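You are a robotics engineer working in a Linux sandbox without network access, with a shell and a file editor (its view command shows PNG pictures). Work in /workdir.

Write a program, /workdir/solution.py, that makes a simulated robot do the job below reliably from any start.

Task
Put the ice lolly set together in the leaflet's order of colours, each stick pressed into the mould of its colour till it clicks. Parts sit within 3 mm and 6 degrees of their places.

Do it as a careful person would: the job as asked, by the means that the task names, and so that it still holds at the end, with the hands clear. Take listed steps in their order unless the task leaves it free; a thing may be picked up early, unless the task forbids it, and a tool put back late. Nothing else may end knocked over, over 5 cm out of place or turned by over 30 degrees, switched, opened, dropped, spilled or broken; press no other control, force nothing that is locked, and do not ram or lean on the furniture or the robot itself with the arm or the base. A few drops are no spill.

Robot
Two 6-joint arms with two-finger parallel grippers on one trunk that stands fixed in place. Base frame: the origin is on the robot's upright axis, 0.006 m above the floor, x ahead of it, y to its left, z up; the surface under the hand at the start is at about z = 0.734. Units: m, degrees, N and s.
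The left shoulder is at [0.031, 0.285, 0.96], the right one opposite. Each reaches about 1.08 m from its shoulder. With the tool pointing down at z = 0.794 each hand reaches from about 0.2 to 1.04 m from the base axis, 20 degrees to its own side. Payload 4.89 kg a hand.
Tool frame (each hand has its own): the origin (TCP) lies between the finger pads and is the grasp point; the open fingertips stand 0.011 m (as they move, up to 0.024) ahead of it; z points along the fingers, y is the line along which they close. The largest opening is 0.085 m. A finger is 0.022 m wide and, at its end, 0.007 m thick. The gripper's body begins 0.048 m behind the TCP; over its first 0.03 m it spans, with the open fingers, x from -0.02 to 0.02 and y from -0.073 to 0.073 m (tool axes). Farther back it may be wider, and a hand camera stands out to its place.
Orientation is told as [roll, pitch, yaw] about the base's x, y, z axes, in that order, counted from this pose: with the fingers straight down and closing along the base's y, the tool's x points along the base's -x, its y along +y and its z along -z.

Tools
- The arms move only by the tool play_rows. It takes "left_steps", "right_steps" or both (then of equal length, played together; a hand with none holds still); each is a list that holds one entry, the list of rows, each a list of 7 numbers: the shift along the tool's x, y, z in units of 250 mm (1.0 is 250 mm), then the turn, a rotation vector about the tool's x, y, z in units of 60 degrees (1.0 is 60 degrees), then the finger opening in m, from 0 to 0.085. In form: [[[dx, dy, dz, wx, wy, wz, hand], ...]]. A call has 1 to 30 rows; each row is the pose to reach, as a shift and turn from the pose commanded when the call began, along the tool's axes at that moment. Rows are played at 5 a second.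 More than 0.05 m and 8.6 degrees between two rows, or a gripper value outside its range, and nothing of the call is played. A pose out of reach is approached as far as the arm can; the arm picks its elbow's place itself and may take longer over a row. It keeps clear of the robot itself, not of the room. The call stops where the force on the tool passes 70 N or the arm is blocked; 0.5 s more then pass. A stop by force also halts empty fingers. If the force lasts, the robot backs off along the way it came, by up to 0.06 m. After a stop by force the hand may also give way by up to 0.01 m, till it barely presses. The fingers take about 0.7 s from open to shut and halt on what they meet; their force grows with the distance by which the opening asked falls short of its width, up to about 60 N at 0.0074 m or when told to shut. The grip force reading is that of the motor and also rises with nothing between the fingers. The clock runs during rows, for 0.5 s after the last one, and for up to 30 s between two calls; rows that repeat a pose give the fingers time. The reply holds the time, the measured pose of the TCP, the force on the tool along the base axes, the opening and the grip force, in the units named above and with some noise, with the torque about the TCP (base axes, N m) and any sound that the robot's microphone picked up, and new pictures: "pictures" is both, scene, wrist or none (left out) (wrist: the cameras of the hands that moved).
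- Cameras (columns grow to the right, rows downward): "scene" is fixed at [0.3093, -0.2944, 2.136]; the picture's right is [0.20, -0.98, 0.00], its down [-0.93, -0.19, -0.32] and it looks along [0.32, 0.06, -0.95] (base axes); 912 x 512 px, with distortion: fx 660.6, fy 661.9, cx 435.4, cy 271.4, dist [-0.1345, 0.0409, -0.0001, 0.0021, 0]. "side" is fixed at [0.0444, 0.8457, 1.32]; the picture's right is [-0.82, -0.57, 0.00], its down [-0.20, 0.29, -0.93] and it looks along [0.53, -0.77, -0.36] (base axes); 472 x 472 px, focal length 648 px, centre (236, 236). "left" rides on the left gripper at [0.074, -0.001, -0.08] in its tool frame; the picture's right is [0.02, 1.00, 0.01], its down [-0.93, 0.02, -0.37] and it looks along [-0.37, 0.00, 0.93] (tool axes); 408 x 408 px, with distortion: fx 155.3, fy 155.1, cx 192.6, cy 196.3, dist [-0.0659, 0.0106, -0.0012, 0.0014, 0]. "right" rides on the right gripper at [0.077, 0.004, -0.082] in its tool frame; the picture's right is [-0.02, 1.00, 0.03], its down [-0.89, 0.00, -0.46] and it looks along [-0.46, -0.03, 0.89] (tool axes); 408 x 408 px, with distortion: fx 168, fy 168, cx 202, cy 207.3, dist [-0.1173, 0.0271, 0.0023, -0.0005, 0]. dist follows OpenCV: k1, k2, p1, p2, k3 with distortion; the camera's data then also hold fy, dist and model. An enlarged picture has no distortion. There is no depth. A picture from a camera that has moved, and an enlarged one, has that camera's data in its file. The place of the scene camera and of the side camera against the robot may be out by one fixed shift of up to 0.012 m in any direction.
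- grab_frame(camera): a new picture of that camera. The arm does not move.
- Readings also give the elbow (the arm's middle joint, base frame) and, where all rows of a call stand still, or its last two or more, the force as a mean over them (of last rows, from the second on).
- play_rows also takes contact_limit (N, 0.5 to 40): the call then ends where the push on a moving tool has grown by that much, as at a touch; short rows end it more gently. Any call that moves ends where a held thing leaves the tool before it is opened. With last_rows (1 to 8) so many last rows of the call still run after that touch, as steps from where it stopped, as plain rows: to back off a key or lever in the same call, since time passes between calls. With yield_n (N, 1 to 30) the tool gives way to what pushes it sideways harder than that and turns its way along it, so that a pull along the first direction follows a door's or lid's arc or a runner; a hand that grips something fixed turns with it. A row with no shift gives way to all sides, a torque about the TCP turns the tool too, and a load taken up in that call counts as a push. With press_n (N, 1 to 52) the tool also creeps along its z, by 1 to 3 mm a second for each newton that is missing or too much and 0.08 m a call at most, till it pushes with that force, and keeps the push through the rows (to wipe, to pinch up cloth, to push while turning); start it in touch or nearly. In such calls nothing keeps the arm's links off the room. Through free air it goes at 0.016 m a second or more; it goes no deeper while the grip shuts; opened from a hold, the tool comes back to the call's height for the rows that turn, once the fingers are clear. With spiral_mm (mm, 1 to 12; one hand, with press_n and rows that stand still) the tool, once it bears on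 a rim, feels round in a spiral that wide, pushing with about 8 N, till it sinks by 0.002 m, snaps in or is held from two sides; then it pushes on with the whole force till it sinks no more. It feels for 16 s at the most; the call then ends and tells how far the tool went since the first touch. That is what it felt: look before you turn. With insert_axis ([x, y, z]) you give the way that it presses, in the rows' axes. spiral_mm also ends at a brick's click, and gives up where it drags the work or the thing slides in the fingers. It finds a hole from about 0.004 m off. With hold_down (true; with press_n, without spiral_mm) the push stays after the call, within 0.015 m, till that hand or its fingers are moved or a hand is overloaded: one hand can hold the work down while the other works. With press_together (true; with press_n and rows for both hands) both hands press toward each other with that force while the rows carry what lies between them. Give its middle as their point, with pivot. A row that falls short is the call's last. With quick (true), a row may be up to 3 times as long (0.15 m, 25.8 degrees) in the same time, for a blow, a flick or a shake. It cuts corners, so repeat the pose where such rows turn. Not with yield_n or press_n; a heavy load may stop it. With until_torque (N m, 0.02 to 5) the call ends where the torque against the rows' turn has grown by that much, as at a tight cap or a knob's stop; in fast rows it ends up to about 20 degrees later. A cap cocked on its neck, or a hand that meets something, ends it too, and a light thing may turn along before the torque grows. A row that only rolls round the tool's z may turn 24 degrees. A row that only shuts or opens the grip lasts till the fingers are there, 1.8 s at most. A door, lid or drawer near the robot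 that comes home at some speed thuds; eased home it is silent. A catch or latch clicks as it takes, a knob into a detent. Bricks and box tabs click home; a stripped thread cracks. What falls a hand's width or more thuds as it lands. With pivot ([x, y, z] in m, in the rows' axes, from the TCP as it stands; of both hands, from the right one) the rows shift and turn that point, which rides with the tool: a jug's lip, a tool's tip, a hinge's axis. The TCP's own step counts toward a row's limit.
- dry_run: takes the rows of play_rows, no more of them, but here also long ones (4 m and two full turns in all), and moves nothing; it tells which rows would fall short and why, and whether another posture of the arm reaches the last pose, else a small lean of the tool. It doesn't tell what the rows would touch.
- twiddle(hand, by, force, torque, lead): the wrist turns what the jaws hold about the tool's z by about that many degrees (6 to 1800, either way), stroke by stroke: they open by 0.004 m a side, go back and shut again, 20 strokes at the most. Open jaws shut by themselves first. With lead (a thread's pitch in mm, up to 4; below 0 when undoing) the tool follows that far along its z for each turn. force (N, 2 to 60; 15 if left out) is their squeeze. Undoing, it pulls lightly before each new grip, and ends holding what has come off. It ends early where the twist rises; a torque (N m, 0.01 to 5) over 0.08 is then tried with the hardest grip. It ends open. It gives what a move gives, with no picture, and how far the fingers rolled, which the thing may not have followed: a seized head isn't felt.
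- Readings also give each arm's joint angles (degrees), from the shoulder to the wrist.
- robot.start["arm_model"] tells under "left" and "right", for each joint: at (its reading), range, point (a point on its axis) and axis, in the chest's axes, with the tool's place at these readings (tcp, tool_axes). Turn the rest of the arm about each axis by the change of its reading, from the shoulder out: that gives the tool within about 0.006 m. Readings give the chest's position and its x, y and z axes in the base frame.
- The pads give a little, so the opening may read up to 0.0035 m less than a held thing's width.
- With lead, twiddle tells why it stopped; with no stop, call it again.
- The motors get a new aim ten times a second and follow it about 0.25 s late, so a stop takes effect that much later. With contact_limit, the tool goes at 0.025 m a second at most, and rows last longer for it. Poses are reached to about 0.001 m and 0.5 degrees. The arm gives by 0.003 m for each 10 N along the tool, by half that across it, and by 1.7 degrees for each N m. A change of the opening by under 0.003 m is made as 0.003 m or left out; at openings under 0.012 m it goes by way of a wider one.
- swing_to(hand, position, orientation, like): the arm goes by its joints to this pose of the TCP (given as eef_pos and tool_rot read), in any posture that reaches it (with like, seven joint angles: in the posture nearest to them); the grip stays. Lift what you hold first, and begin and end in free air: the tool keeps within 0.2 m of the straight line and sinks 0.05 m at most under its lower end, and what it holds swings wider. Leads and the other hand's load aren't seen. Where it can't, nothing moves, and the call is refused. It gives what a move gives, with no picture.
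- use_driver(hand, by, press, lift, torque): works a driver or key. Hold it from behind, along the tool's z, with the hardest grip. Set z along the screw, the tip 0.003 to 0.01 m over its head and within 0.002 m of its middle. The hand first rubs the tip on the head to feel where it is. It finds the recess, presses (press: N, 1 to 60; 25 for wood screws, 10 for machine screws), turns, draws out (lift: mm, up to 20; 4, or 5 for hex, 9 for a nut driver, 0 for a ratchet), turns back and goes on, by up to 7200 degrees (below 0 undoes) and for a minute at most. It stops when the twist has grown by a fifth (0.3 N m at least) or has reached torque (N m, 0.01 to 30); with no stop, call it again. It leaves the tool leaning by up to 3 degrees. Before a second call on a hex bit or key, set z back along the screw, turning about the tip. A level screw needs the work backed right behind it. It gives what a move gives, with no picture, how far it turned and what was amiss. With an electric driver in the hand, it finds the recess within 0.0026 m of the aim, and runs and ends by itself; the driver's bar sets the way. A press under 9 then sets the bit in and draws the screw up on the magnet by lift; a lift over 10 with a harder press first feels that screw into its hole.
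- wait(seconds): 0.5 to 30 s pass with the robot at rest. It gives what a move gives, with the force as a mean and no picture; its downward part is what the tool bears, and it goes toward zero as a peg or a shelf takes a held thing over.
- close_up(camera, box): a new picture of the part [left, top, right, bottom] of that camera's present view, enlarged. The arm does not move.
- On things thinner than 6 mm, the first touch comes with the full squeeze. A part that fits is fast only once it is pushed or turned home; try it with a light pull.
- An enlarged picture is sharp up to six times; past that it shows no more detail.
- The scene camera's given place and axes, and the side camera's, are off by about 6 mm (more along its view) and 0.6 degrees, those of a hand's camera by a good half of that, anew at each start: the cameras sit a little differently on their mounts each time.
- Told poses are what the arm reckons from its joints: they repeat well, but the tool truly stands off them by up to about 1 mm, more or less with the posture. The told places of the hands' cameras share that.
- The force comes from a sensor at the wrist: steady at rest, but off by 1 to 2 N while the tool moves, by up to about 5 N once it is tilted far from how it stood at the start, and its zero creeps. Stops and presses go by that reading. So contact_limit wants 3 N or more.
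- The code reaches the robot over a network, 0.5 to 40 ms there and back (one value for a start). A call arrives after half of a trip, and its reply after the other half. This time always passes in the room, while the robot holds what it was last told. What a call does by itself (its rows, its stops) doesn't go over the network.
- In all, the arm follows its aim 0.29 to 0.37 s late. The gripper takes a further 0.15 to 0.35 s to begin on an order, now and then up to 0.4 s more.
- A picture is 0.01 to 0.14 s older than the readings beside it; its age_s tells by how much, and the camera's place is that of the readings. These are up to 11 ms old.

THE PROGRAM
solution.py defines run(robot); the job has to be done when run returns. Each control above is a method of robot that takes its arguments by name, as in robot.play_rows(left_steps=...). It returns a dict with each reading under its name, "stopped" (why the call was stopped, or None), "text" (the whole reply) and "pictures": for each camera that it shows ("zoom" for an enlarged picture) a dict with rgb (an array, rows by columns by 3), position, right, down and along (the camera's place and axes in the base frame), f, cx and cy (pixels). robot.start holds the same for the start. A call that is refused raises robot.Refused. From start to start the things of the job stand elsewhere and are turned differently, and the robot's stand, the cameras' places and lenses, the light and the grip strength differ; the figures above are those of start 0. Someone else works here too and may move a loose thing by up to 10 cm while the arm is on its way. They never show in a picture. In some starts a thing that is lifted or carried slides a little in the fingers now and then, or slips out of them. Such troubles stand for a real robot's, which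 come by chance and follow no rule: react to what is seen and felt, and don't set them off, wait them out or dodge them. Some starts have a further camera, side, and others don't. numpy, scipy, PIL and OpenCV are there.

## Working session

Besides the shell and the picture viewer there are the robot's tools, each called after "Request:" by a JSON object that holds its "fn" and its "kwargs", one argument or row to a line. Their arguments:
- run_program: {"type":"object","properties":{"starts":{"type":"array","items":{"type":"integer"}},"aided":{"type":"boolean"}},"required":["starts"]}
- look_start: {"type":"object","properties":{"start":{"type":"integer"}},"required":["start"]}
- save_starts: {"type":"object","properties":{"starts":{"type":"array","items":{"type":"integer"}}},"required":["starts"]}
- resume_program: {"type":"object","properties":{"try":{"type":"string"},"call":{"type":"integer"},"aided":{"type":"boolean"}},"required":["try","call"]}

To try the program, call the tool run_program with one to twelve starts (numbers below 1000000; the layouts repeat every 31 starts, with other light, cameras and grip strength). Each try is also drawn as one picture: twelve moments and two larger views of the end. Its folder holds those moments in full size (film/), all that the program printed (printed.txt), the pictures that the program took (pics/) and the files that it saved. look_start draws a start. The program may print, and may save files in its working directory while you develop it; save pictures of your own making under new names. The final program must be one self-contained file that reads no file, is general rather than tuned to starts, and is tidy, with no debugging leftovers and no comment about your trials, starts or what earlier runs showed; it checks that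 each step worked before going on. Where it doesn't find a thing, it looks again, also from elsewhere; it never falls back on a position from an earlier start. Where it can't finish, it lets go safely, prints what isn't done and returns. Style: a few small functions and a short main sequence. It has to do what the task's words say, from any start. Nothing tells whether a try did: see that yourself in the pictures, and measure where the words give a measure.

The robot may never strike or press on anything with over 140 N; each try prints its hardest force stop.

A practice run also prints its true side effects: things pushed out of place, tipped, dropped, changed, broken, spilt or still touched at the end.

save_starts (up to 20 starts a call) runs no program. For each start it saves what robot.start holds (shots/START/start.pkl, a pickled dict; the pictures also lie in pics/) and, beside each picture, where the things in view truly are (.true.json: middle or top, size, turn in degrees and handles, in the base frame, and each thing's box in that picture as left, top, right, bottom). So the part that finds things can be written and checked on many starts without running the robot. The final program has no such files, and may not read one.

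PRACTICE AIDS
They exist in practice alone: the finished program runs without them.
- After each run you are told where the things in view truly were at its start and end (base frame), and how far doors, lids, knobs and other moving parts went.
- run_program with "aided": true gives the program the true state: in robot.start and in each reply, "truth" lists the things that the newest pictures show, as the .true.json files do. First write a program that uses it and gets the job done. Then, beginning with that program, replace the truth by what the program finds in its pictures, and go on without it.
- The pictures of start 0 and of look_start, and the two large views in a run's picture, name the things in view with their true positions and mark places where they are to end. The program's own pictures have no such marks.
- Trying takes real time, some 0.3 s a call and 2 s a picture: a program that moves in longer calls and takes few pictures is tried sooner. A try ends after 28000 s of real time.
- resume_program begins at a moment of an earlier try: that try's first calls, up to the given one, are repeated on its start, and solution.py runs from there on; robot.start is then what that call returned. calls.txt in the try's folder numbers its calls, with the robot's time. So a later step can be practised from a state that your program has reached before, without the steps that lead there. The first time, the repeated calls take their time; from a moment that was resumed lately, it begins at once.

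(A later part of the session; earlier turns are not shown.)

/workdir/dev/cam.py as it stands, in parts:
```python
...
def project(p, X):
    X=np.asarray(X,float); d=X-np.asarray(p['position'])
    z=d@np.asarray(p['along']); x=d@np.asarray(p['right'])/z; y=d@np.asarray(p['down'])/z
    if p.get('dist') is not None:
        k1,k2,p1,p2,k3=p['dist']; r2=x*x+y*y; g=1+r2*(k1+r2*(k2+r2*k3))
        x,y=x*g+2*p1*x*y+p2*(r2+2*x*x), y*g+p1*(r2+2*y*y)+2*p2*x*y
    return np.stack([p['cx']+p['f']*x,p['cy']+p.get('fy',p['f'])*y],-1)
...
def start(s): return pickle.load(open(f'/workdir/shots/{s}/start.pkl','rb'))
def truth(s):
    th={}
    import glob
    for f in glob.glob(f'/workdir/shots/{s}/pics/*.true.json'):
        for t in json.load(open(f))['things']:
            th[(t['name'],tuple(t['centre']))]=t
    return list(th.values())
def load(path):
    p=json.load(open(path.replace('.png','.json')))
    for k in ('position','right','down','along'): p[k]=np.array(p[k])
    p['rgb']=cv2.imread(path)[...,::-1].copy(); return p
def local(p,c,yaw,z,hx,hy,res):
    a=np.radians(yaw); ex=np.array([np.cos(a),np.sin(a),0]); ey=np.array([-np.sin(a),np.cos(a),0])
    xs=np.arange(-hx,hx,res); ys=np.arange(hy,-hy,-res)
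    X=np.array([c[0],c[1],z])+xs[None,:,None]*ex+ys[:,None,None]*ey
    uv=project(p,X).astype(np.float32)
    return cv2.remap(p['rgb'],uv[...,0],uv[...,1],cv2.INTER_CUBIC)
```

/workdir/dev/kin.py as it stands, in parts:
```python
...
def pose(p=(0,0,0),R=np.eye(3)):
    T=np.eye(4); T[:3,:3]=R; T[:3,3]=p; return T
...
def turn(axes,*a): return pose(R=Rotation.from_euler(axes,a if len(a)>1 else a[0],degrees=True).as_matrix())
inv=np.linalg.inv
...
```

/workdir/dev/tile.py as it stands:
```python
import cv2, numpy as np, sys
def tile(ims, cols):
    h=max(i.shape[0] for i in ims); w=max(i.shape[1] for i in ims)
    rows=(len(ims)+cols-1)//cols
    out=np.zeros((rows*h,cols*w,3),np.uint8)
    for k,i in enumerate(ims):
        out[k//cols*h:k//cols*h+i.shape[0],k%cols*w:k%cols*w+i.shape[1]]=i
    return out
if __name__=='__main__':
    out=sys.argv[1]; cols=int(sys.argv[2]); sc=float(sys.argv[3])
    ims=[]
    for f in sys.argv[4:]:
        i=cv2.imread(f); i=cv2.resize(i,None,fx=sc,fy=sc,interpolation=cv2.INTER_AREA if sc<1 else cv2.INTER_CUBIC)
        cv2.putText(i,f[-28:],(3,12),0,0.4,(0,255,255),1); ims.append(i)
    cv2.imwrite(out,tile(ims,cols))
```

Request:
{"fn": "run_program", "kwargs": {
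  "starts": [29,19,11,17,0,9,21,28],
  "aided": true
}}

```text
start 29: the program ran to its end; ended at 51 s after 48 calls; force stops 0; side effects: none; picture: runs/011_start29/film.png
truly, at the start (base frame, m): lolly stand middle [0.711, -0.129, 0.779], turned -177.0 degrees; lolly rack middle [0.833, 0.269, 0.758], turned -2.0 degrees; lolly mould middle [0.751, 0.104, 0.783], turned 88.0 degrees; lolly mould middle [0.865, 0.013, 0.777], turned 112.0 degrees; lolly mould middle [0.589, 0.119, 0.746], turned 5.0 degrees; lolly mould middle [0.936, 0.01, 0.777], turned -58.0 degrees; lolly mould middle [0.77, 0.006, 0.777], turned -98.0 degrees; lolly mould middle [0.835, 0.175, 0.783], turned 88.0 degrees; lolly stick middle [0.939, -0.165, 0.75], turned 83.0 degrees; lolly stick middle [0.804, -0.41, 0.786], turned 91.0 degrees; lolly stick middle [0.937, -0.236, 0.75], turned -4.0 degrees; lolly stick middle [0.662, -0.411, 0.756], turned 89.0 degrees; lolly stick middle [0.652, -0.308, 0.754], turned -176.0 degrees; lolly stick middle [0.803, -0.337, 0.786], turned -92.0 degrees; stick board middle [0.799, -0.374, 0.757], turned -89.0 degrees; mould board middle [0.83, 0.18, 0.757], turned -92.0 degrees
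truly, at the end (base frame, m): lolly stand middle [0.711, -0.129, 0.779], turned -177.0 degrees; lolly rack middle [0.833, 0.269, 0.758], turned -2.0 degrees; lolly mould middle [0.751, 0.104, 0.783], turned 88.0 degrees; lolly mould middle [0.865, 0.013, 0.777], turned 112.0 degrees; lolly mould middle [0.589, 0.119, 0.746], turned 5.0 degrees; lolly mould middle [0.936, 0.01, 0.777], turned -58.0 degrees; lolly mould middle [0.77, 0.006, 0.777], turned -98.0 degrees; lolly mould middle [0.835, 0.175, 0.783], turned 88.0 degrees; lolly stick middle [0.939, -0.165, 0.75], turned 83.0 degrees; lolly stick middle [0.804, -0.41, 0.786], turned 91.0 degrees; lolly stick middle [0.937, -0.236, 0.75], turned -4.0 degrees; lolly stick middle [0.662, -0.411, 0.756], turned 89.0 degrees; lolly stick middle [0.652, -0.308, 0.754], turned -176.0 degrees; lolly stick middle [0.803, -0.337, 0.786], turned -92.0 degrees

start 19: the program ran to its end; ended at 51 s after 49 calls; force stops 0; side effects: none; picture: runs/011_start19/film.png
truly, at the start (base frame, m): lolly stand middle [0.79, 0.163, 0.789], turned -84.0 degrees; lolly rack middle [0.828, 0.541, 0.768], turned -174.0 degrees; lolly mould middle [0.626, 0.514, 0.756], turned -23.0 degrees; lolly mould middle [0.945, 0.254, 0.787], turned 161.0 degrees; lolly mould middle [0.708, 0.338, 0.793], turned -18.0 degrees; lolly mould middle [0.76, 0.436, 0.793], turned 97.0 degrees; lolly mould middle [0.982, 0.47, 0.793], turned 12.0 degrees; lolly mould middle [0.844, 0.446, 0.793], turned 96.0 degrees; lolly stick middle [0.817, -0.198, 0.763], turned -50.0 degrees; lolly stick middle [0.848, 0.032, 0.774], turned 33.0 degrees; lolly stick middle [0.916, -0.194, 0.763], turned -33.0 degrees; lolly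 stick middle [0.747, -0.123, 0.765], turned -139.0 degrees; lolly stick middle [0.903, -0.137, 0.797], turned -84.0 degrees; lolly stick middle [0.895, -0.061, 0.797], turned -84.0 degrees; mould board middle [0.838, 0.45, 0.767], turned -84.0 degrees; red flannel middle [0.798, 0.689, 0.759], its own corners [[0.793, 0.687, 0.746], [0.883, 0.784, 0.748], [0.909, 0.605, 0.746], [0.658, 0.619, 0.746]], 50% lying open
truly, at the end (base frame, m): lolly stand middle [0.79, 0.163, 0.789], turned -84.0 degrees; lolly rack middle [0.828, 0.541, 0.768], turned -174.0 degrees; lolly mould middle [0.626, 0.514, 0.756], turned -23.0 degrees; lolly mould middle [0.945, 0.254, 0.787], turned 161.0 degrees; lolly mould middle [0.708, 0.338, 0.793], turned -18.0 degrees; lolly mould middle [0.76, 0.436, 0.793], turned 97.0 degrees; lolly mould middle [0.982, 0.47, 0.793], turned 12.0 degrees; lolly mould middle [0.844, 0.446, 0.793], turned 96.0 degrees; lolly stick middle [0.817, -0.198, 0.763], turned -50.0 degrees; lolly stick middle [0.848, 0.032, 0.774], turned 33.0 degrees; lolly stick middle [0.916, -0.194, 0.763], turned -33.0 degrees; lolly stick middle [0.747, -0.123, 0.765], turned -139.0 degrees; lolly stick middle [0.903, -0.137, 0.797], turned -84.0 degrees; lolly stick middle [0.895, -0.061, 0.797], turned -84.0 degrees

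start 11: the program ran to its end; ended at 54 s after 48 calls; force stops 0; side effects: none; picture: runs/011_start11/film.png
truly, at the start (base frame, m): lolly stand middle [0.719, 0.024, 0.776], turned 56.0 degrees; lolly rack middle [0.847, 0.436, 0.758], turned 1.0 degrees; lolly mould middle [0.939, -0.023, 0.774], turned -180.0 degrees; lolly mould middle [0.854, 0.345, 0.782], turned 91.0 degrees; lolly mould middle [0.634, 0.296, 0.743], turned -167.0 degrees; lolly mould middle [0.978, 0.162, 0.774], turned 151.0 degrees; lolly mould middle [0.893, 0.132, 0.774], turned -169.0 degrees; lolly mould middle [0.772, 0.269, 0.781], turned 91.0 degrees; lolly stick middle [0.638, -0.18, 0.747], turned 55.0 degrees; lolly stick middle [0.861, -0.251, 0.784], turned -90.0 degrees; lolly stick middle [0.927, -0.361, 0.747], turned -128.0 degrees; lolly stick middle [0.855, -0.177, 0.784], turned 91.0 degrees; lolly stick middle [0.701, -0.241, 0.751], turned -139.0 degrees; lolly stick middle [0.978, -0.12, 0.747], turned 107.0 degrees; stick board middle [0.853, -0.215, 0.755], turned -85.0 degrees; yellow t-shirt middle [0.824, -0.46, 0.764], its own corners (two of the hem, then the upper outer ends) [[0.744, -0.469, 0.732], [0.817, -0.451, 0.732], [0.871, -0.559, 0.732], [0.768, -0.39, 0.732]], the middle of its top edge [0.916, -0.482, 0.733], 20% lying open
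truly, at the end (base frame, m): lolly stand middle [0.719, 0.024, 0.776], turned 56.0 degrees; lolly rack middle [0.847, 0.436, 0.758], turned 1.0 degrees; lolly mould middle [0.939, -0.023, 0.774], turned -180.0 degrees; lolly mould middle [0.854, 0.345, 0.782], turned 91.0 degrees; lolly mould middle [0.634, 0.296, 0.743], turned -167.0 degrees; lolly mould middle [0.978, 0.162, 0.774], turned 151.0 degrees; lolly mould middle [0.893, 0.132, 0.774], turned -169.0 degrees; lolly mould middle [0.772, 0.269, 0.781], turned 91.0 degrees; lolly stick middle [0.638, -0.18, 0.747], turned 55.0 degrees; lolly stick middle [0.861, -0.251, 0.784], turned -90.0 degrees; lolly stick middle [0.927, -0.361, 0.747], turned -128.0 degrees; lolly stick middle [0.855, -0.177, 0.784], turned 91.0 degrees; lolly stick middle [0.701, -0.241, 0.751], turned -139.0 degrees; lolly stick middle [0.978, -0.12, 0.747], turned 107.0 degrees

start 17: the program ran to its end; ended at 52 s after 48 calls; force stops 0; side effects: none; picture: runs/011_start17/film.png
truly, at the start (base frame, m): lolly stand middle [0.764, 0.159, 0.793], turned -98.0 degrees; lolly rack middle [0.803, 0.537, 0.773], turned 6.0 degrees; lolly mould middle [0.817, 0.447, 0.797], turned -84.0 degrees; lolly mould middle [0.872, 0.286, 0.791], turned 89.0 degrees; lolly mould middle [0.597, 0.303, 0.762], turned -20.0 degrees; lolly mould middle [0.951, 0.232, 0.791], turned 53.0 degrees; lolly mould middle [0.648, 0.214, 0.791], turned 59.0 degrees; lolly mould middle [0.746, 0.369, 0.797], turned -84.0 degrees; lolly stick middle [0.876, 0.183, 0.765], turned 76.0 degrees; lolly stick middle [0.873, -0.162, 0.801], turned 90.0 degrees; lolly stick middle [0.903, 0.038, 0.765], turned 144.0 degrees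; lolly stick middle [0.73, -0.164, 0.771], turned 70.0 degrees; lolly stick middle [0.757, -0.031, 0.765], turned 74.0 degrees; lolly stick middle [0.872, -0.091, 0.801], turned 90.0 degrees; mould board middle [0.811, 0.452, 0.773], turned -84.0 degrees; stick board middle [0.868, -0.126, 0.773], turned -90.0 degrees
truly, at the end (base frame, m): lolly stand middle [0.764, 0.159, 0.793], turned -98.0 degrees; lolly rack middle [0.803, 0.537, 0.773], turned 6.0 degrees; lolly mould middle [0.817, 0.447, 0.797], turned -84.0 degrees; lolly mould middle [0.872, 0.286, 0.791], turned 89.0 degrees; lolly mould middle [0.597, 0.303, 0.762], turned -20.0 degrees; lolly mould middle [0.951, 0.232, 0.791], turned 53.0 degrees; lolly mould middle [0.648, 0.214, 0.791], turned 59.0 degrees; lolly mould middle [0.746, 0.369, 0.797], turned -84.0 degrees; lolly stick middle [0.876, 0.183, 0.765], turned 76.0 degrees; lolly stick middle [0.873, -0.162, 0.801], turned 90.0 degrees; lolly stick middle [0.903, 0.038, 0.765], turned 144.0 degrees; lolly stick middle [0.73, -0.164, 0.771], turned 70.0 degrees; lolly stick middle [0.757, -0.031, 0.765], turned 74.0 degrees; lolly stick middle [0.872, -0.091, 0.801], turned 90.0 degrees

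start 0: the program ran to its end; ended at 47 s after 48 calls; force stops 0; side effects: none; picture: runs/011_start0/film.png
truly, at the start (base frame, m): lolly stand middle [0.695, -0.17, 0.776], turned 135.0 degrees; lolly rack middle [0.87, 0.17, 0.757], turned 170.0 degrees; lolly mould middle [0.859, -0.208, 0.774], turned -122.0 degrees; lolly mould middle [0.951, -0.069, 0.746], turned 153.0 degrees; lolly mould middle [0.701, 0.083, 0.774], turned 107.0 degrees; lolly mould middle [0.779, 0.029, 0.78], turned 86.0 degrees; lolly mould middle [0.86, 0.092, 0.78], turned 86.0 degrees; lolly mould middle [0.936, 0.087, 0.78], turned 86.0 degrees; lolly stick middle [0.586, -0.386, 0.749], turned 87.0 degrees; lolly stick middle [0.673, -0.354, 0.749], turned 75.0 degrees; lolly stick middle [0.883, -0.304, 0.749], turned -174.0 degrees; lolly stick middle [0.955, -0.536, 0.749], turned -75.0 degrees; lolly stick middle [0.792, -0.486, 0.783], turned -92.0 degrees; lolly stick middle [0.795, -0.416, 0.783], turned -92.0 degrees; stick board middle [0.789, -0.451, 0.756], turned -92.0 degrees; mould board middle [0.856, 0.098, 0.756], turned -94.0 degrees
truly, at the end (base frame, m): lolly stand middle [0.695, -0.17, 0.776], turned 135.0 degrees; lolly rack middle [0.87, 0.17, 0.757], turned 170.0 degrees; lolly mould middle [0.859, -0.208, 0.774], turned -122.0 degrees; lolly mould middle [0.951, -0.069, 0.746], turned 153.0 degrees; lolly mould middle [0.701, 0.083, 0.774], turned 107.0 degrees; lolly mould middle [0.779, 0.029, 0.78], turned 86.0 degrees; lolly mould middle [0.86, 0.092, 0.78], turned 86.0 degrees; lolly mould middle [0.936, 0.087, 0.78], turned 86.0 degrees; lolly stick middle [0.586, -0.386, 0.749], turned 87.0 degrees; lolly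 stick middle [0.673, -0.354, 0.749], turned 75.0 degrees; lolly stick middle [0.883, -0.304, 0.749], turned -174.0 degrees; lolly stick middle [0.955, -0.536, 0.749], turned -75.0 degrees; lolly stick middle [0.792, -0.486, 0.783], turned -92.0 degrees; lolly stick middle [0.795, -0.416, 0.783], turned -92.0 degrees

start 9: the program ran to its end; ended at 56 s after 48 calls; force stops 0; side effects: none; picture: runs/011_start9/film.png
truly, at the start (base frame, m): lolly stand middle [0.752, 0.061, 0.773], turned -78.0 degrees; lolly rack middle [0.852, 0.427, 0.753], turned 2.0 degrees; lolly mould middle [0.87, 0.108, 0.771], turned -96.0 degrees; lolly mould middle [0.909, 0.038, 0.771], turned 134.0 degrees; lolly mould middle [0.709, 0.308, 0.771], turned 8.0 degrees; lolly mould middle [0.652, 0.359, 0.751], turned 90.0 degrees; lolly mould middle [0.861, 0.338, 0.777], turned -91.0 degrees; lolly mould middle [0.956, 0.142, 0.771], turned -3.0 degrees; lolly stick middle [0.866, -0.088, 0.755], turned -123.0 degrees; lolly stick middle [0.708, -0.131, 0.75], turned 56.0 degrees; lolly stick middle [0.888, -0.055, 0.745], turned 119.0 degrees; lolly stick middle [1.057, -0.187, 0.745], turned 22.0 degrees; lolly stick middle [0.85, -0.165, 0.78], turned 97.0 degrees; lolly stick middle [0.854, -0.234, 0.78], turned 90.0 degrees; mould board middle [0.856, 0.343, 0.752], turned -88.0 degrees; stick board middle [0.847, -0.2, 0.752], turned -87.0 degrees
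truly, at the end (base frame, m): lolly stand middle [0.752, 0.061, 0.773], turned -78.0 degrees; lolly rack middle [0.852, 0.427, 0.753], turned 2.0 degrees; lolly mould middle [0.87, 0.108, 0.771], turned -96.0 degrees; lolly mould middle [0.909, 0.038, 0.771], turned 134.0 degrees; lolly mould middle [0.709, 0.308, 0.771], turned 8.0 degrees; lolly mould middle [0.652, 0.359, 0.751], turned 90.0 degrees; lolly mould middle [0.861, 0.338, 0.777], turned -91.0 degrees; lolly mould middle [0.956, 0.142, 0.771], turned -3.0 degrees; lolly stick middle [0.866, -0.088, 0.755], turned -123.0 degrees; lolly stick middle [0.708, -0.131, 0.75], turned 56.0 degrees; lolly stick middle [0.888, -0.055, 0.745], turned 119.0 degrees; lolly stick middle [1.057, -0.187, 0.745], turned 22.0 degrees; lolly stick middle [0.85, -0.165, 0.78], turned 97.0 degrees; lolly stick middle [0.854, -0.234, 0.78], turned 90.0 degrees

start 21: the program ran to its end; ended at 49 s after 48 calls; force stops 0; side effects: none; picture: runs/011_start21/film.png
truly, at the start (base frame, m): lolly stand middle [0.704, 0.036, 0.787], turned 118.0 degrees; lolly rack middle [0.841, 0.422, 0.766], turned 179.0 degrees; lolly mould middle [0.883, 0.059, 0.785], turned -108.0 degrees; lolly mould middle [0.889, 0.002, 0.785], turned -75.0 degrees; lolly mould middle [0.687, 0.3, 0.791], turned -117.0 degrees; lolly mould middle [0.752, 0.25, 0.791], turned 88.0 degrees; lolly mould middle [0.911, 0.118, 0.754], turned -103.0 degrees; lolly mould middle [0.838, 0.323, 0.791], turned 88.0 degrees; lolly stick middle [0.672, -0.235, 0.761], turned -151.0 degrees; lolly stick middle [0.836, -0.188, 0.795], turned -91.0 degrees; lolly stick middle [0.88, -0.11, 0.757], turned 123.0 degrees; lolly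 stick middle [0.714, -0.309, 0.76], turned -87.0 degrees; lolly stick middle [0.752, -0.186, 0.795], turned -91.0 degrees; lolly stick middle [0.834, -0.264, 0.795], turned -91.0 degrees; stick board middle [0.83, -0.226, 0.765], turned -91.0 degrees; yellow t-shirt middle [0.79, -0.465, 0.774], its own corners (two of the hem, then the upper outer ends) [[0.709, -0.47, 0.743], [0.783, -0.455, 0.742], [0.833, -0.565, 0.742], [0.735, -0.393, 0.742]], the middle of its top edge [0.881, -0.49, 0.743], 20% lying open
truly, at the end (base frame, m): lolly stand middle [0.704, 0.036, 0.787], turned 118.0 degrees; lolly rack middle [0.841, 0.422, 0.766], turned 179.0 degrees; lolly mould middle [0.883, 0.059, 0.785], turned -108.0 degrees; lolly mould middle [0.889, 0.002, 0.785], turned -75.0 degrees; lolly mould middle [0.687, 0.3, 0.791], turned -117.0 degrees; lolly mould middle [0.752, 0.25, 0.791], turned 88.0 degrees; lolly mould middle [0.911, 0.118, 0.754], turned -103.0 degrees; lolly mould middle [0.838, 0.323, 0.791], turned 88.0 degrees; lolly stick middle [0.672, -0.235, 0.761], turned -151.0 degrees; lolly stick middle [0.836, -0.188, 0.795], turned -91.0 degrees; lolly stick middle [0.88, -0.11, 0.757], turned 123.0 degrees; lolly stick middle [0.714, -0.309, 0.76], turned -87.0 degrees; lolly stick middle [0.752, -0.186, 0.795], turned -91.0 degrees; lolly stick middle [0.834, -0.264, 0.795], turned -91.0 degrees

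start 28: the program ran to its end; ended at 50 s after 48 calls; force stops 0; side effects: none; picture: runs/011_start28/film.png
truly, at the start (base frame, m): lolly stand middle [0.762, -0.01, 0.787], turned -85.0 degrees; lolly rack middle [0.806, 0.367, 0.766], turned -175.0 degrees; lolly mould middle [0.945, 0.101, 0.785], turned -31.0 degrees; lolly mould middle [0.87, 0.009, 0.785], turned 140.0 degrees; lolly mould middle [0.668, 0.29, 0.791], turned 134.0 degrees; lolly mould middle [0.82, 0.272, 0.791], turned 95.0 degrees; lolly mould middle [1.049, 0.28, 0.764], turned 103.0 degrees; lolly mould middle [0.678, 0.194, 0.791], turned -19.0 degrees; lolly stick middle [0.875, -0.308, 0.795], turned -84.0 degrees; lolly stick middle [0.722, -0.234, 0.763], turned -81.0 degrees; lolly stick middle [0.932, -0.388, 0.757], turned -78.0 degrees; lolly stick middle [0.869, -0.233, 0.795], turned -85.0 degrees; lolly stick middle [0.747, -0.279, 0.795], turned 33.0 degrees; lolly stick middle [1.056, -0.3, 0.757], turned -104.0 degrees; stick board middle [0.867, -0.272, 0.765], turned -85.0 degrees; yellow t-shirt middle [0.855, -0.513, 0.774], its own corners (two of the hem, then the upper outer ends) [[0.776, -0.529, 0.742], [0.847, -0.505, 0.742], [0.91, -0.608, 0.742], [0.793, -0.449, 0.742]], the middle of its top edge [0.949, -0.528, 0.742], 20% lying open
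truly, at the end (base frame, m): lolly stand middle [0.762, -0.01, 0.787], turned -85.0 degrees; lolly rack middle [0.806, 0.367, 0.766], turned -175.0 degrees; lolly mould middle [0.945, 0.101, 0.785], turned -31.0 degrees; lolly mould middle [0.87, 0.009, 0.785], turned 140.0 degrees; lolly mould middle [0.668, 0.29, 0.791], turned 134.0 degrees; lolly mould middle [0.82, 0.272, 0.791], turned 95.0 degrees; lolly mould middle [1.049, 0.28, 0.764], turned 103.0 degrees; lolly mould middle [0.678, 0.194, 0.791], turned -19.0 degrees; lolly stick middle [0.875, -0.308, 0.795], turned -84.0 degrees; lolly stick middle [0.722, -0.234, 0.763], turned -81.0 degrees; lolly stick middle [0.932, -0.388, 0.757], turned -78.0 degrees; lolly stick middle [0.869, -0.233, 0.795], turned -85.0 degrees; lolly stick middle [0.747, -0.279, 0.795], turned 33.0 degrees; lolly stick middle [1.056, -0.3, 0.757], turned -104.0 degrees
```

```bash
cd /workdir; ls runs/*/data.pkl
```

```text
runs/011_start0/data.pkl
runs/011_start11/data.pkl
runs/011_start17/data.pkl
runs/011_start19/data.pkl
runs/011_start21/data.pkl
runs/011_start28/data.pkl
runs/011_start29/data.pkl
runs/011_start9/data.pkl
```

```bash
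cd /workdir
python3 - <<'E'
import sys; sys.path.insert(0,'dev')
from cam import *; from tile import tile
ims=[]
for s in (29,19,17):
    D=pickle.load(open(f'runs/011_start{s}/data.pkl','rb'))
    V=[v for v in D['views'] if v['cam']!='scene']
    for k in (0,2,3,4,7,9,10,11): ims.append(cv2.resize(V[k]['pic']['rgb'][...,::-1],(330,330),interpolation=cv2.INTER_AREA))
cv2.imwrite('v/a.jpg',tile(ims,6))
E
```

```text
(no output)
```

View /workdir/v/a.jpg

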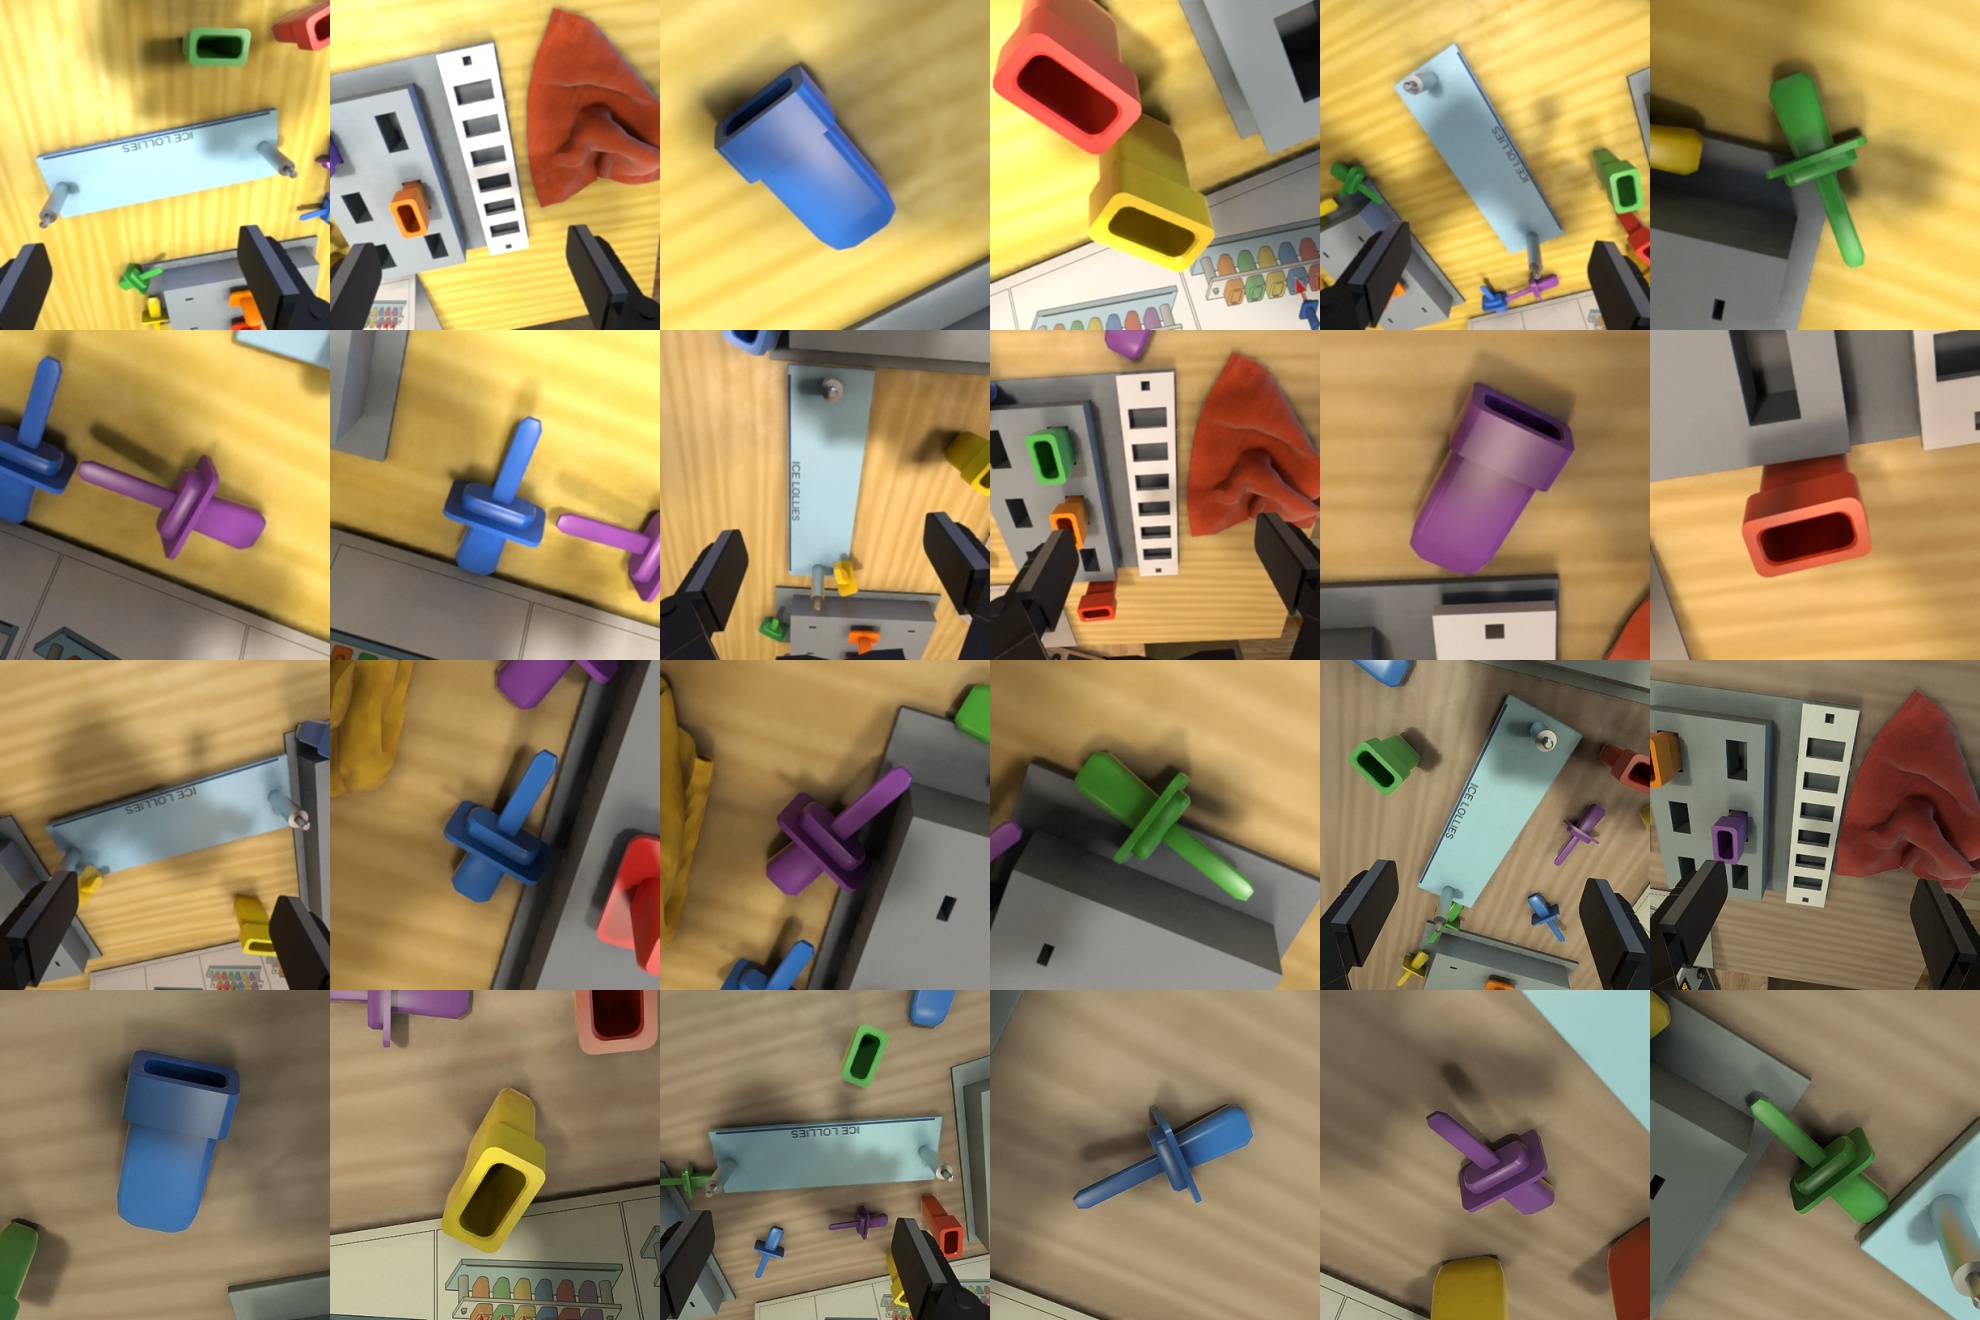

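```bash
cd /workdir; python3 - <<'E'
import sys; sys.path.insert(0,'dev')
from cam import *; from tile import tile
ims=[];pan=[]
for s in (29,19,11,0,9,17,21,28):
    D=pickle.load(open(f'runs/011_start{s}/data.pkl','rb')); T=D['truth']
    b=[t for t in T if t['name']=='mould board'][0]
    gs=[]
    for p in [D['frame']]+[v['pic'] for v in D['views'] if v['tag'] in('lolly rack','mould board')]+[[v['pic'] for v in D['views'] if v['tag']=='cal'][2]]:
        gs.append(np.median(local(p,np.array(b['centre'])-[0,.04,0],b['yaw'],b['foot_top_z'][1],.04,.09,.002).reshape(-1,3),0))
    print(s,*gs,[round(v['pic']['f']) for v in D['views'] if v['tag']=='part'][:1])
    if s in(29,19):
        p=D['frame']; g=gs[0]
        w=(cv2.GaussianBlur(p['rgb'],(0,0),0.7)/g*g.mean()).astype(np.float32)/255; hsv=cv2.cvtColor(w,cv2.COLOR_RGB2HSV)
        ims+= [p['rgb'][...,::-1],cv2.applyColorMap((hsv[...,1]*255).astype(np.uint8),cv2.COLORMAP_TURBO)]
    pan.append(cv2.resize([v['pic'] for v in D['views'] if v['tag']=='panel'][0]['rgb'][...,::-1],(456,256),interpolation=cv2.INTER_AREA))
cv2.imwrite('v/a.jpg',np.vstack([tile(ims,2),tile(pan,4)]))
E
```

```text
Traceback (most recent call last):
  File "<stdin>", line 6, in <module>
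IndexError: list index out of range
```

View /workdir/v/a.jpg

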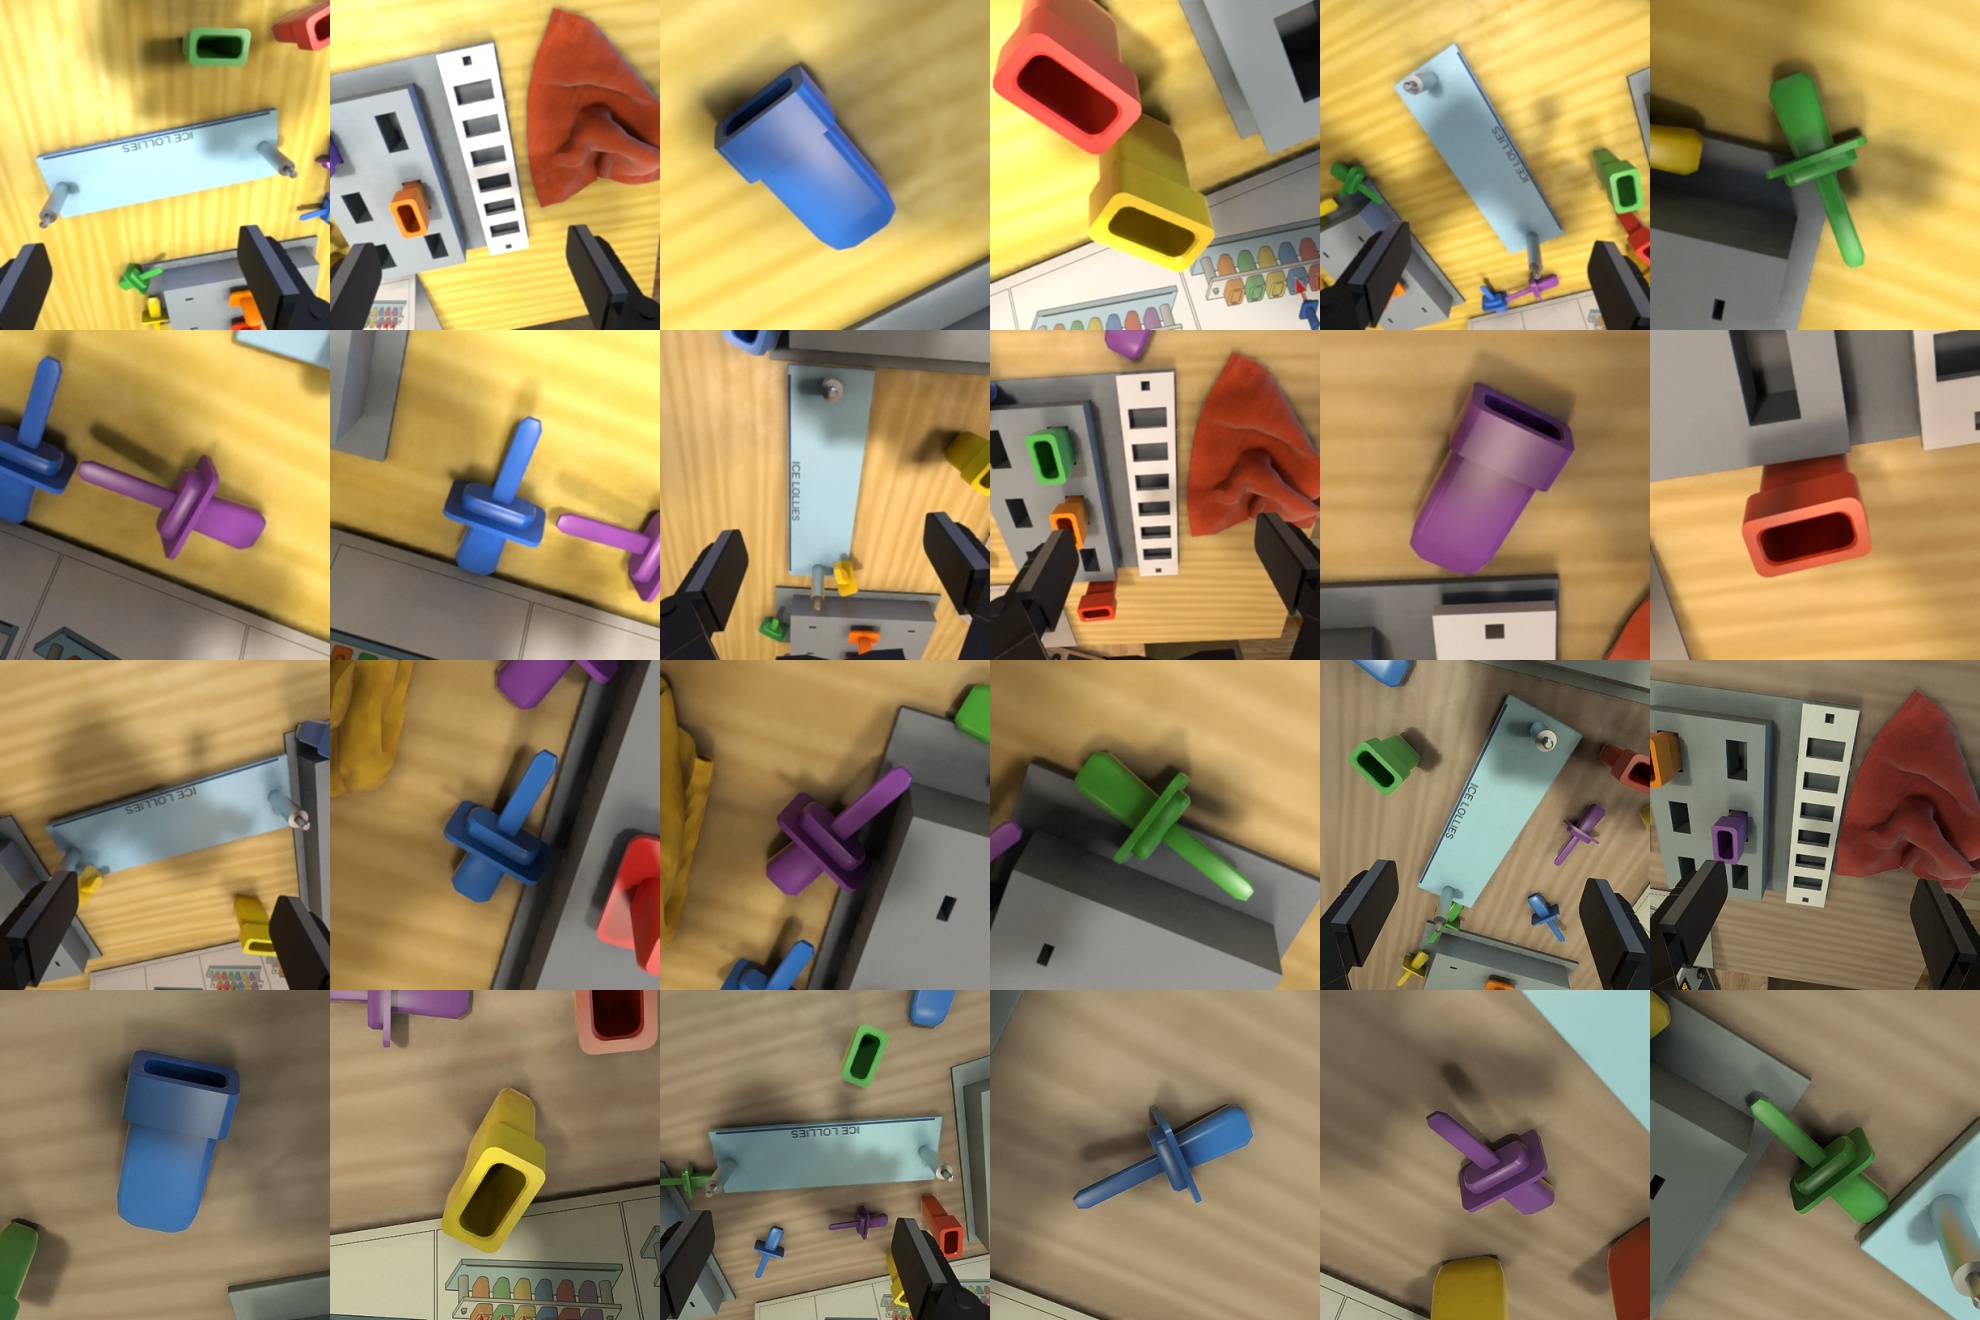

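```bash
cd /workdir; rm -f v/*.jpg; python3 - <<'E'
import sys; sys.path.insert(0,'dev')
from cam import *; from tile import tile
ims=[];pan=[]
for s in (29,19,11,0,9,17,21,28):
    D=pickle.load(open(f'runs/011_start{s}/data.pkl','rb')); T=D['truth']
    b=[t for t in T if t['name']=='lolly rack'][0]
    gs=[]
    for p in [D['frame']]+[v['pic'] for v in D['views'] if v['tag'] in('lolly rack','mould board')]+[[v['pic'] for v in D['views'] if v['tag']=='cal'][2]]:
        gs.append(np.median(local(p,np.array(b['centre'])-[0,.125,0],b['yaw'],b['foot_top_z'][1]+.018,.09,.03,.002).reshape(-1,3),0))
    print(s,*gs,[round(v['pic']['f']) for v in D['views'] if v['tag']=='part'][:1])
    if s in(29,):
        p=D['frame']; g=gs[0]
        w=(cv2.GaussianBlur(p['rgb'],(0,0),0.7)/g*g.mean()).astype(np.float32)/255; hsv=cv2.cvtColor(w,cv2.COLOR_RGB2HSV)
        ims+= [p['rgb'][...,::-1],cv2.applyColorMap((hsv[...,1]*255).astype(np.uint8),cv2.COLORMAP_TURBO)]
    pan.append(cv2.resize([v['pic'] for v in D['views'] if v['tag']=='panel'][0]['rgb'][...,::-1],(456,256),interpolation=cv2.INTER_AREA))
cv2.imwrite('v/a.jpg',np.vstack([tile(ims,2),tile(pan,4)]))
E
```

```text
29 [156. 150. 144.] [157. 150. 145.] [199. 198. 197.] [3366]
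19 [180. 171. 157.] [160. 152. 140.] [120. 126.  72.] [4801]
11 [169. 168. 173.] [164. 164. 167.] [122. 118. 117.] [3834]
0 [154. 160. 139.] [145. 151. 132.] [129. 125. 105.] [5066]
9 [182. 162. 156.] [177. 157. 151.] [173. 160. 158.] [3717]
17 [119. 125. 111.] [116. 123. 109.] [126. 131. 119.] [3555]
21 [163. 157. 159.] [150. 146. 147.] [161. 147. 150.] [3591]
28 [135. 126. 127.] [139. 129. 131.] [123. 112. 105.] [3673]
```

View /workdir/v/a.jpg

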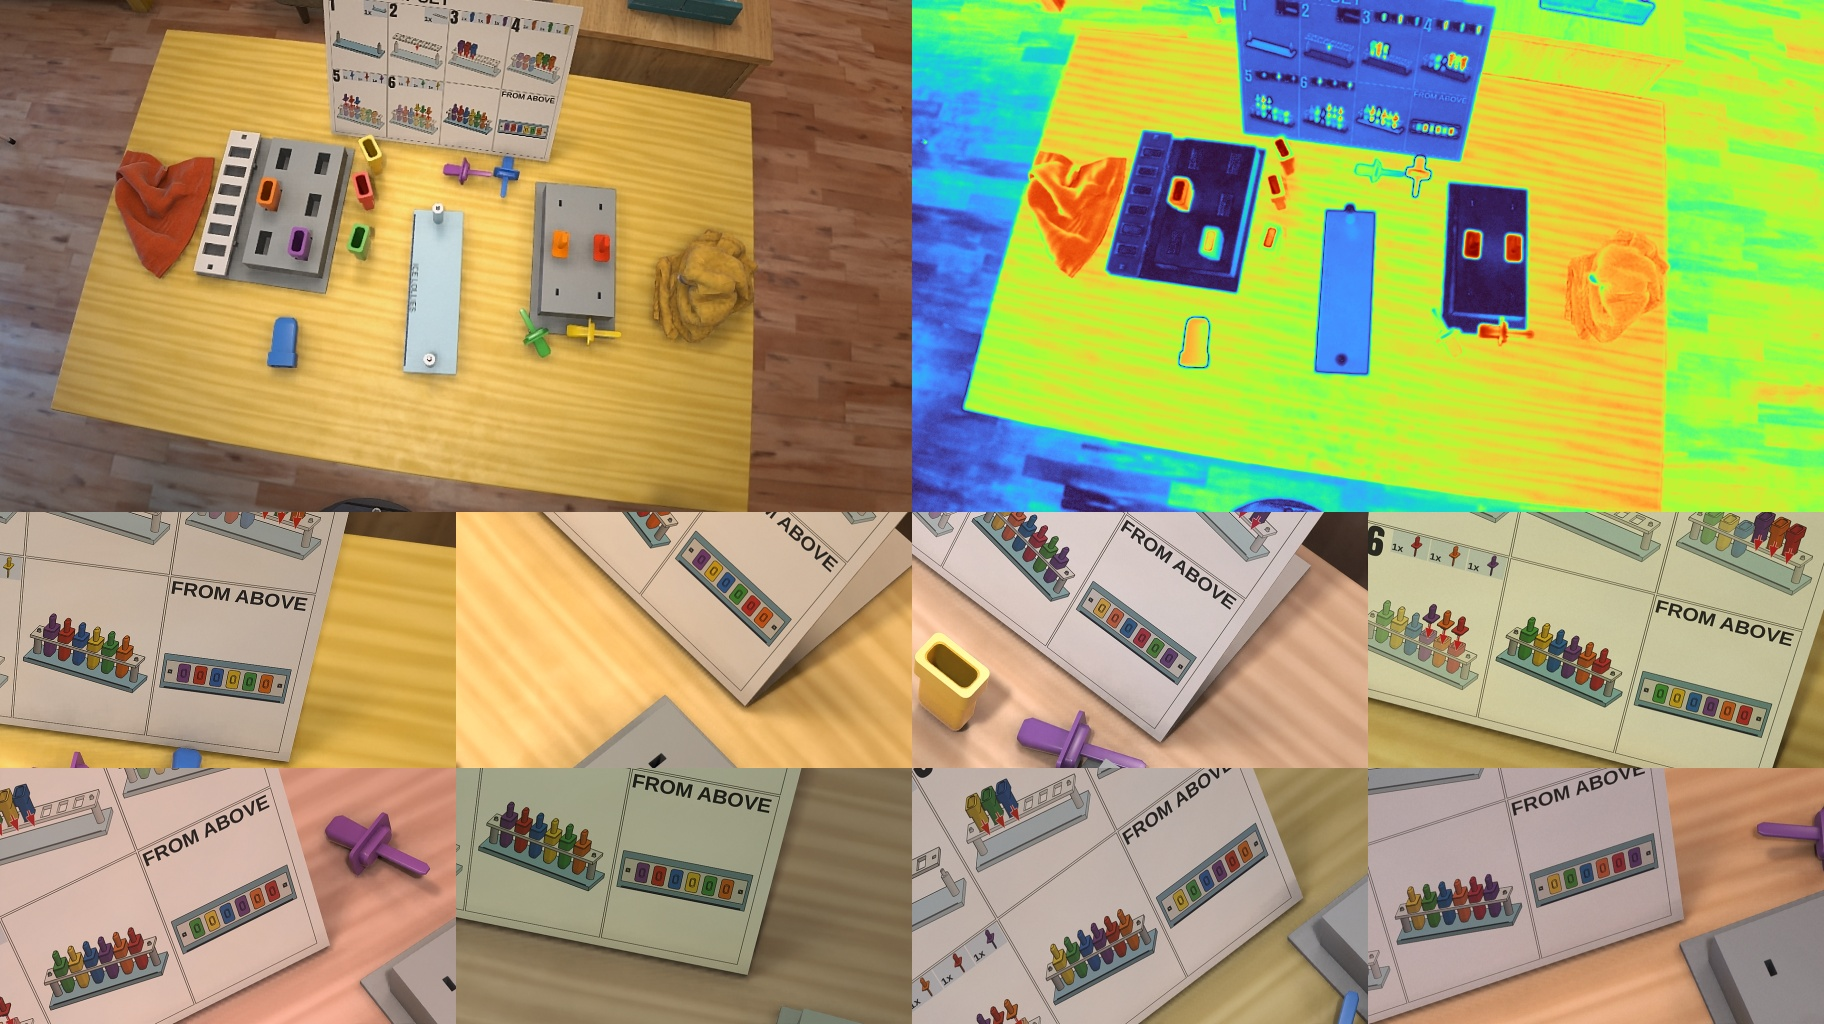

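```bash
cd /workdir; python3 - <<'E'
import sys; sys.path.insert(0,'dev')
from cam import *; from kin import *
from scipy.optimize import least_squares
def go(p,uv,z):
    def f(x):
        T=pose([x[0],x[1],z])@turn('z',x[2])@turn('y',-x[3])
        P=np.array([[x[5],x[4]/2,0],[x[5],-x[4]/2,0],[0,-x[4]/2,0],[0,x[4]/2,0]])
        return (project(p,P@T[:3,:3].T+T[:3,3])-uv).ravel()
    r=least_squares(f,[1,0,0,45,.4,.3]); print(r.x.round(3),np.abs(r.fun).max())
go(load('runs/005_start12/pics/004_zoom.png'),[(156,112),(622,61),(614,335),(232,379)],.735)
go(start(0)['pictures']['scene'],[(392,44),(589,89),(552,207),(380,170)],.736)
go(start(5)['pictures']['scene'],[(1394-912,565-512),(1564-912,659-512),(1499-912,763-512),(1358-912,682-512)],.750)
import glob,os
S=sorted(int(os.path.basename(p)) for p in glob.glob('shots/*'))
for s in S[:22]:
    T=truth(s); k=[t for t in T if t['name']=='lolly stand'][0]['size'][0]/.29
    o=[]
    for bn,pn in (('mould board','lolly mould'),('stick board','lolly stick')):
        for b in [t for t in T if t['name']==bn]:
            B=inv(pose(b['centre'])@turn('z',b['yaw']+90))
            o.append(bn[0]+str((np.array(b['size'][:2])/k*1000).round().astype(int)))
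            for t in T:
                if t['name'] in(pn,'lolly rack') and t['tilt']<10:
                    q=(B@[*t['centre'],1])[:2]/k*1000
                    if abs(q[0])<100 and abs(q[1])<100: o.append('%d,%d'%tuple(q.round()))
    print(s,round(k,3),*o)
E
```

```text
[ 1.0040e+00  2.2000e-02 -2.6900e-01  5.9249e+01  4.2400e-01  3.0200e-01] 0.3889903883575698
[ 0.995 -0.228 -3.098 60.656  0.416  0.311] 1.78432525949151
[ 1.0100e+00 -3.0000e-03  5.1450e+00  6.2737e+01  4.0400e-01  3.0700e-01] 1.5336748884109568
0 0.952 m[240 279] 9,76 -76,-78 5,-6 85,-6 s[150 279] 4,-37 5,37
1 1.048 m[240 280] 18,72 4,-77 4,-5 -76,-77 s[151 280] 5,36 5,-36
2 0.962 s[150 280] 5,36 -75,-35 5,-35
3 0.928 s[150 280] 5,-36 4,38
4 1.024 m[240 280] 1,87 5,-5 -76,-76 s[150 280] 5,36 6,-36
5 1.048 s[151 280] 5,-36 5,37
6 1.038 m[241 280] 0,88 5,-4 -75,-5 s[150 280] 5,36 5,-36
7 1.045 s[150 280] 4,35 4,-36
8 0.979 s[150 280] 6,36 5,-37
9 0.969 m[240 280] -1,87 5,-5 s[150 280] 5,36 5,-35
10 1.048 m[240 280] 0,84 -74,-6 5,-5 s[151 280] 5,37 6,-35
11 1.038 s[150 280] 5,-35 5,36
12 1.0 m[240 280] -1,87 4,-5 -75,-78 s[150 280] 5,37 4,-36
13 1.048 m[240 280] 4,73 4,-5 5,-77 -74,-78 s[151 280] 5,-36 5,36
15 0.955 m[240 280] -14,91 5,-5 -75,-5 s[150 280] 4,37 5,-36
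16 1.014 m[240 280] 14,74 6,-4 -75,-77 s[150 280] 5,36 5,-36
17 0.983 m[240 280] 1,87 6,-6 -75,-77 s[150 280] 5,-37 4,36
18 0.931 m[240 280] -6,78 -74,-5 5,-5
19 1.048 m[240 280] 0,87 -75,-6 5,-4
20 1.048 m[240 280] 14,82 6,-5
21 1.048 s[151 280] 5,36 -75,37 4,-36
22 0.955 m[240 280] 12,76 -75,-76 5,-77 5,-5 s[150 280] 5,-35 5,35
```

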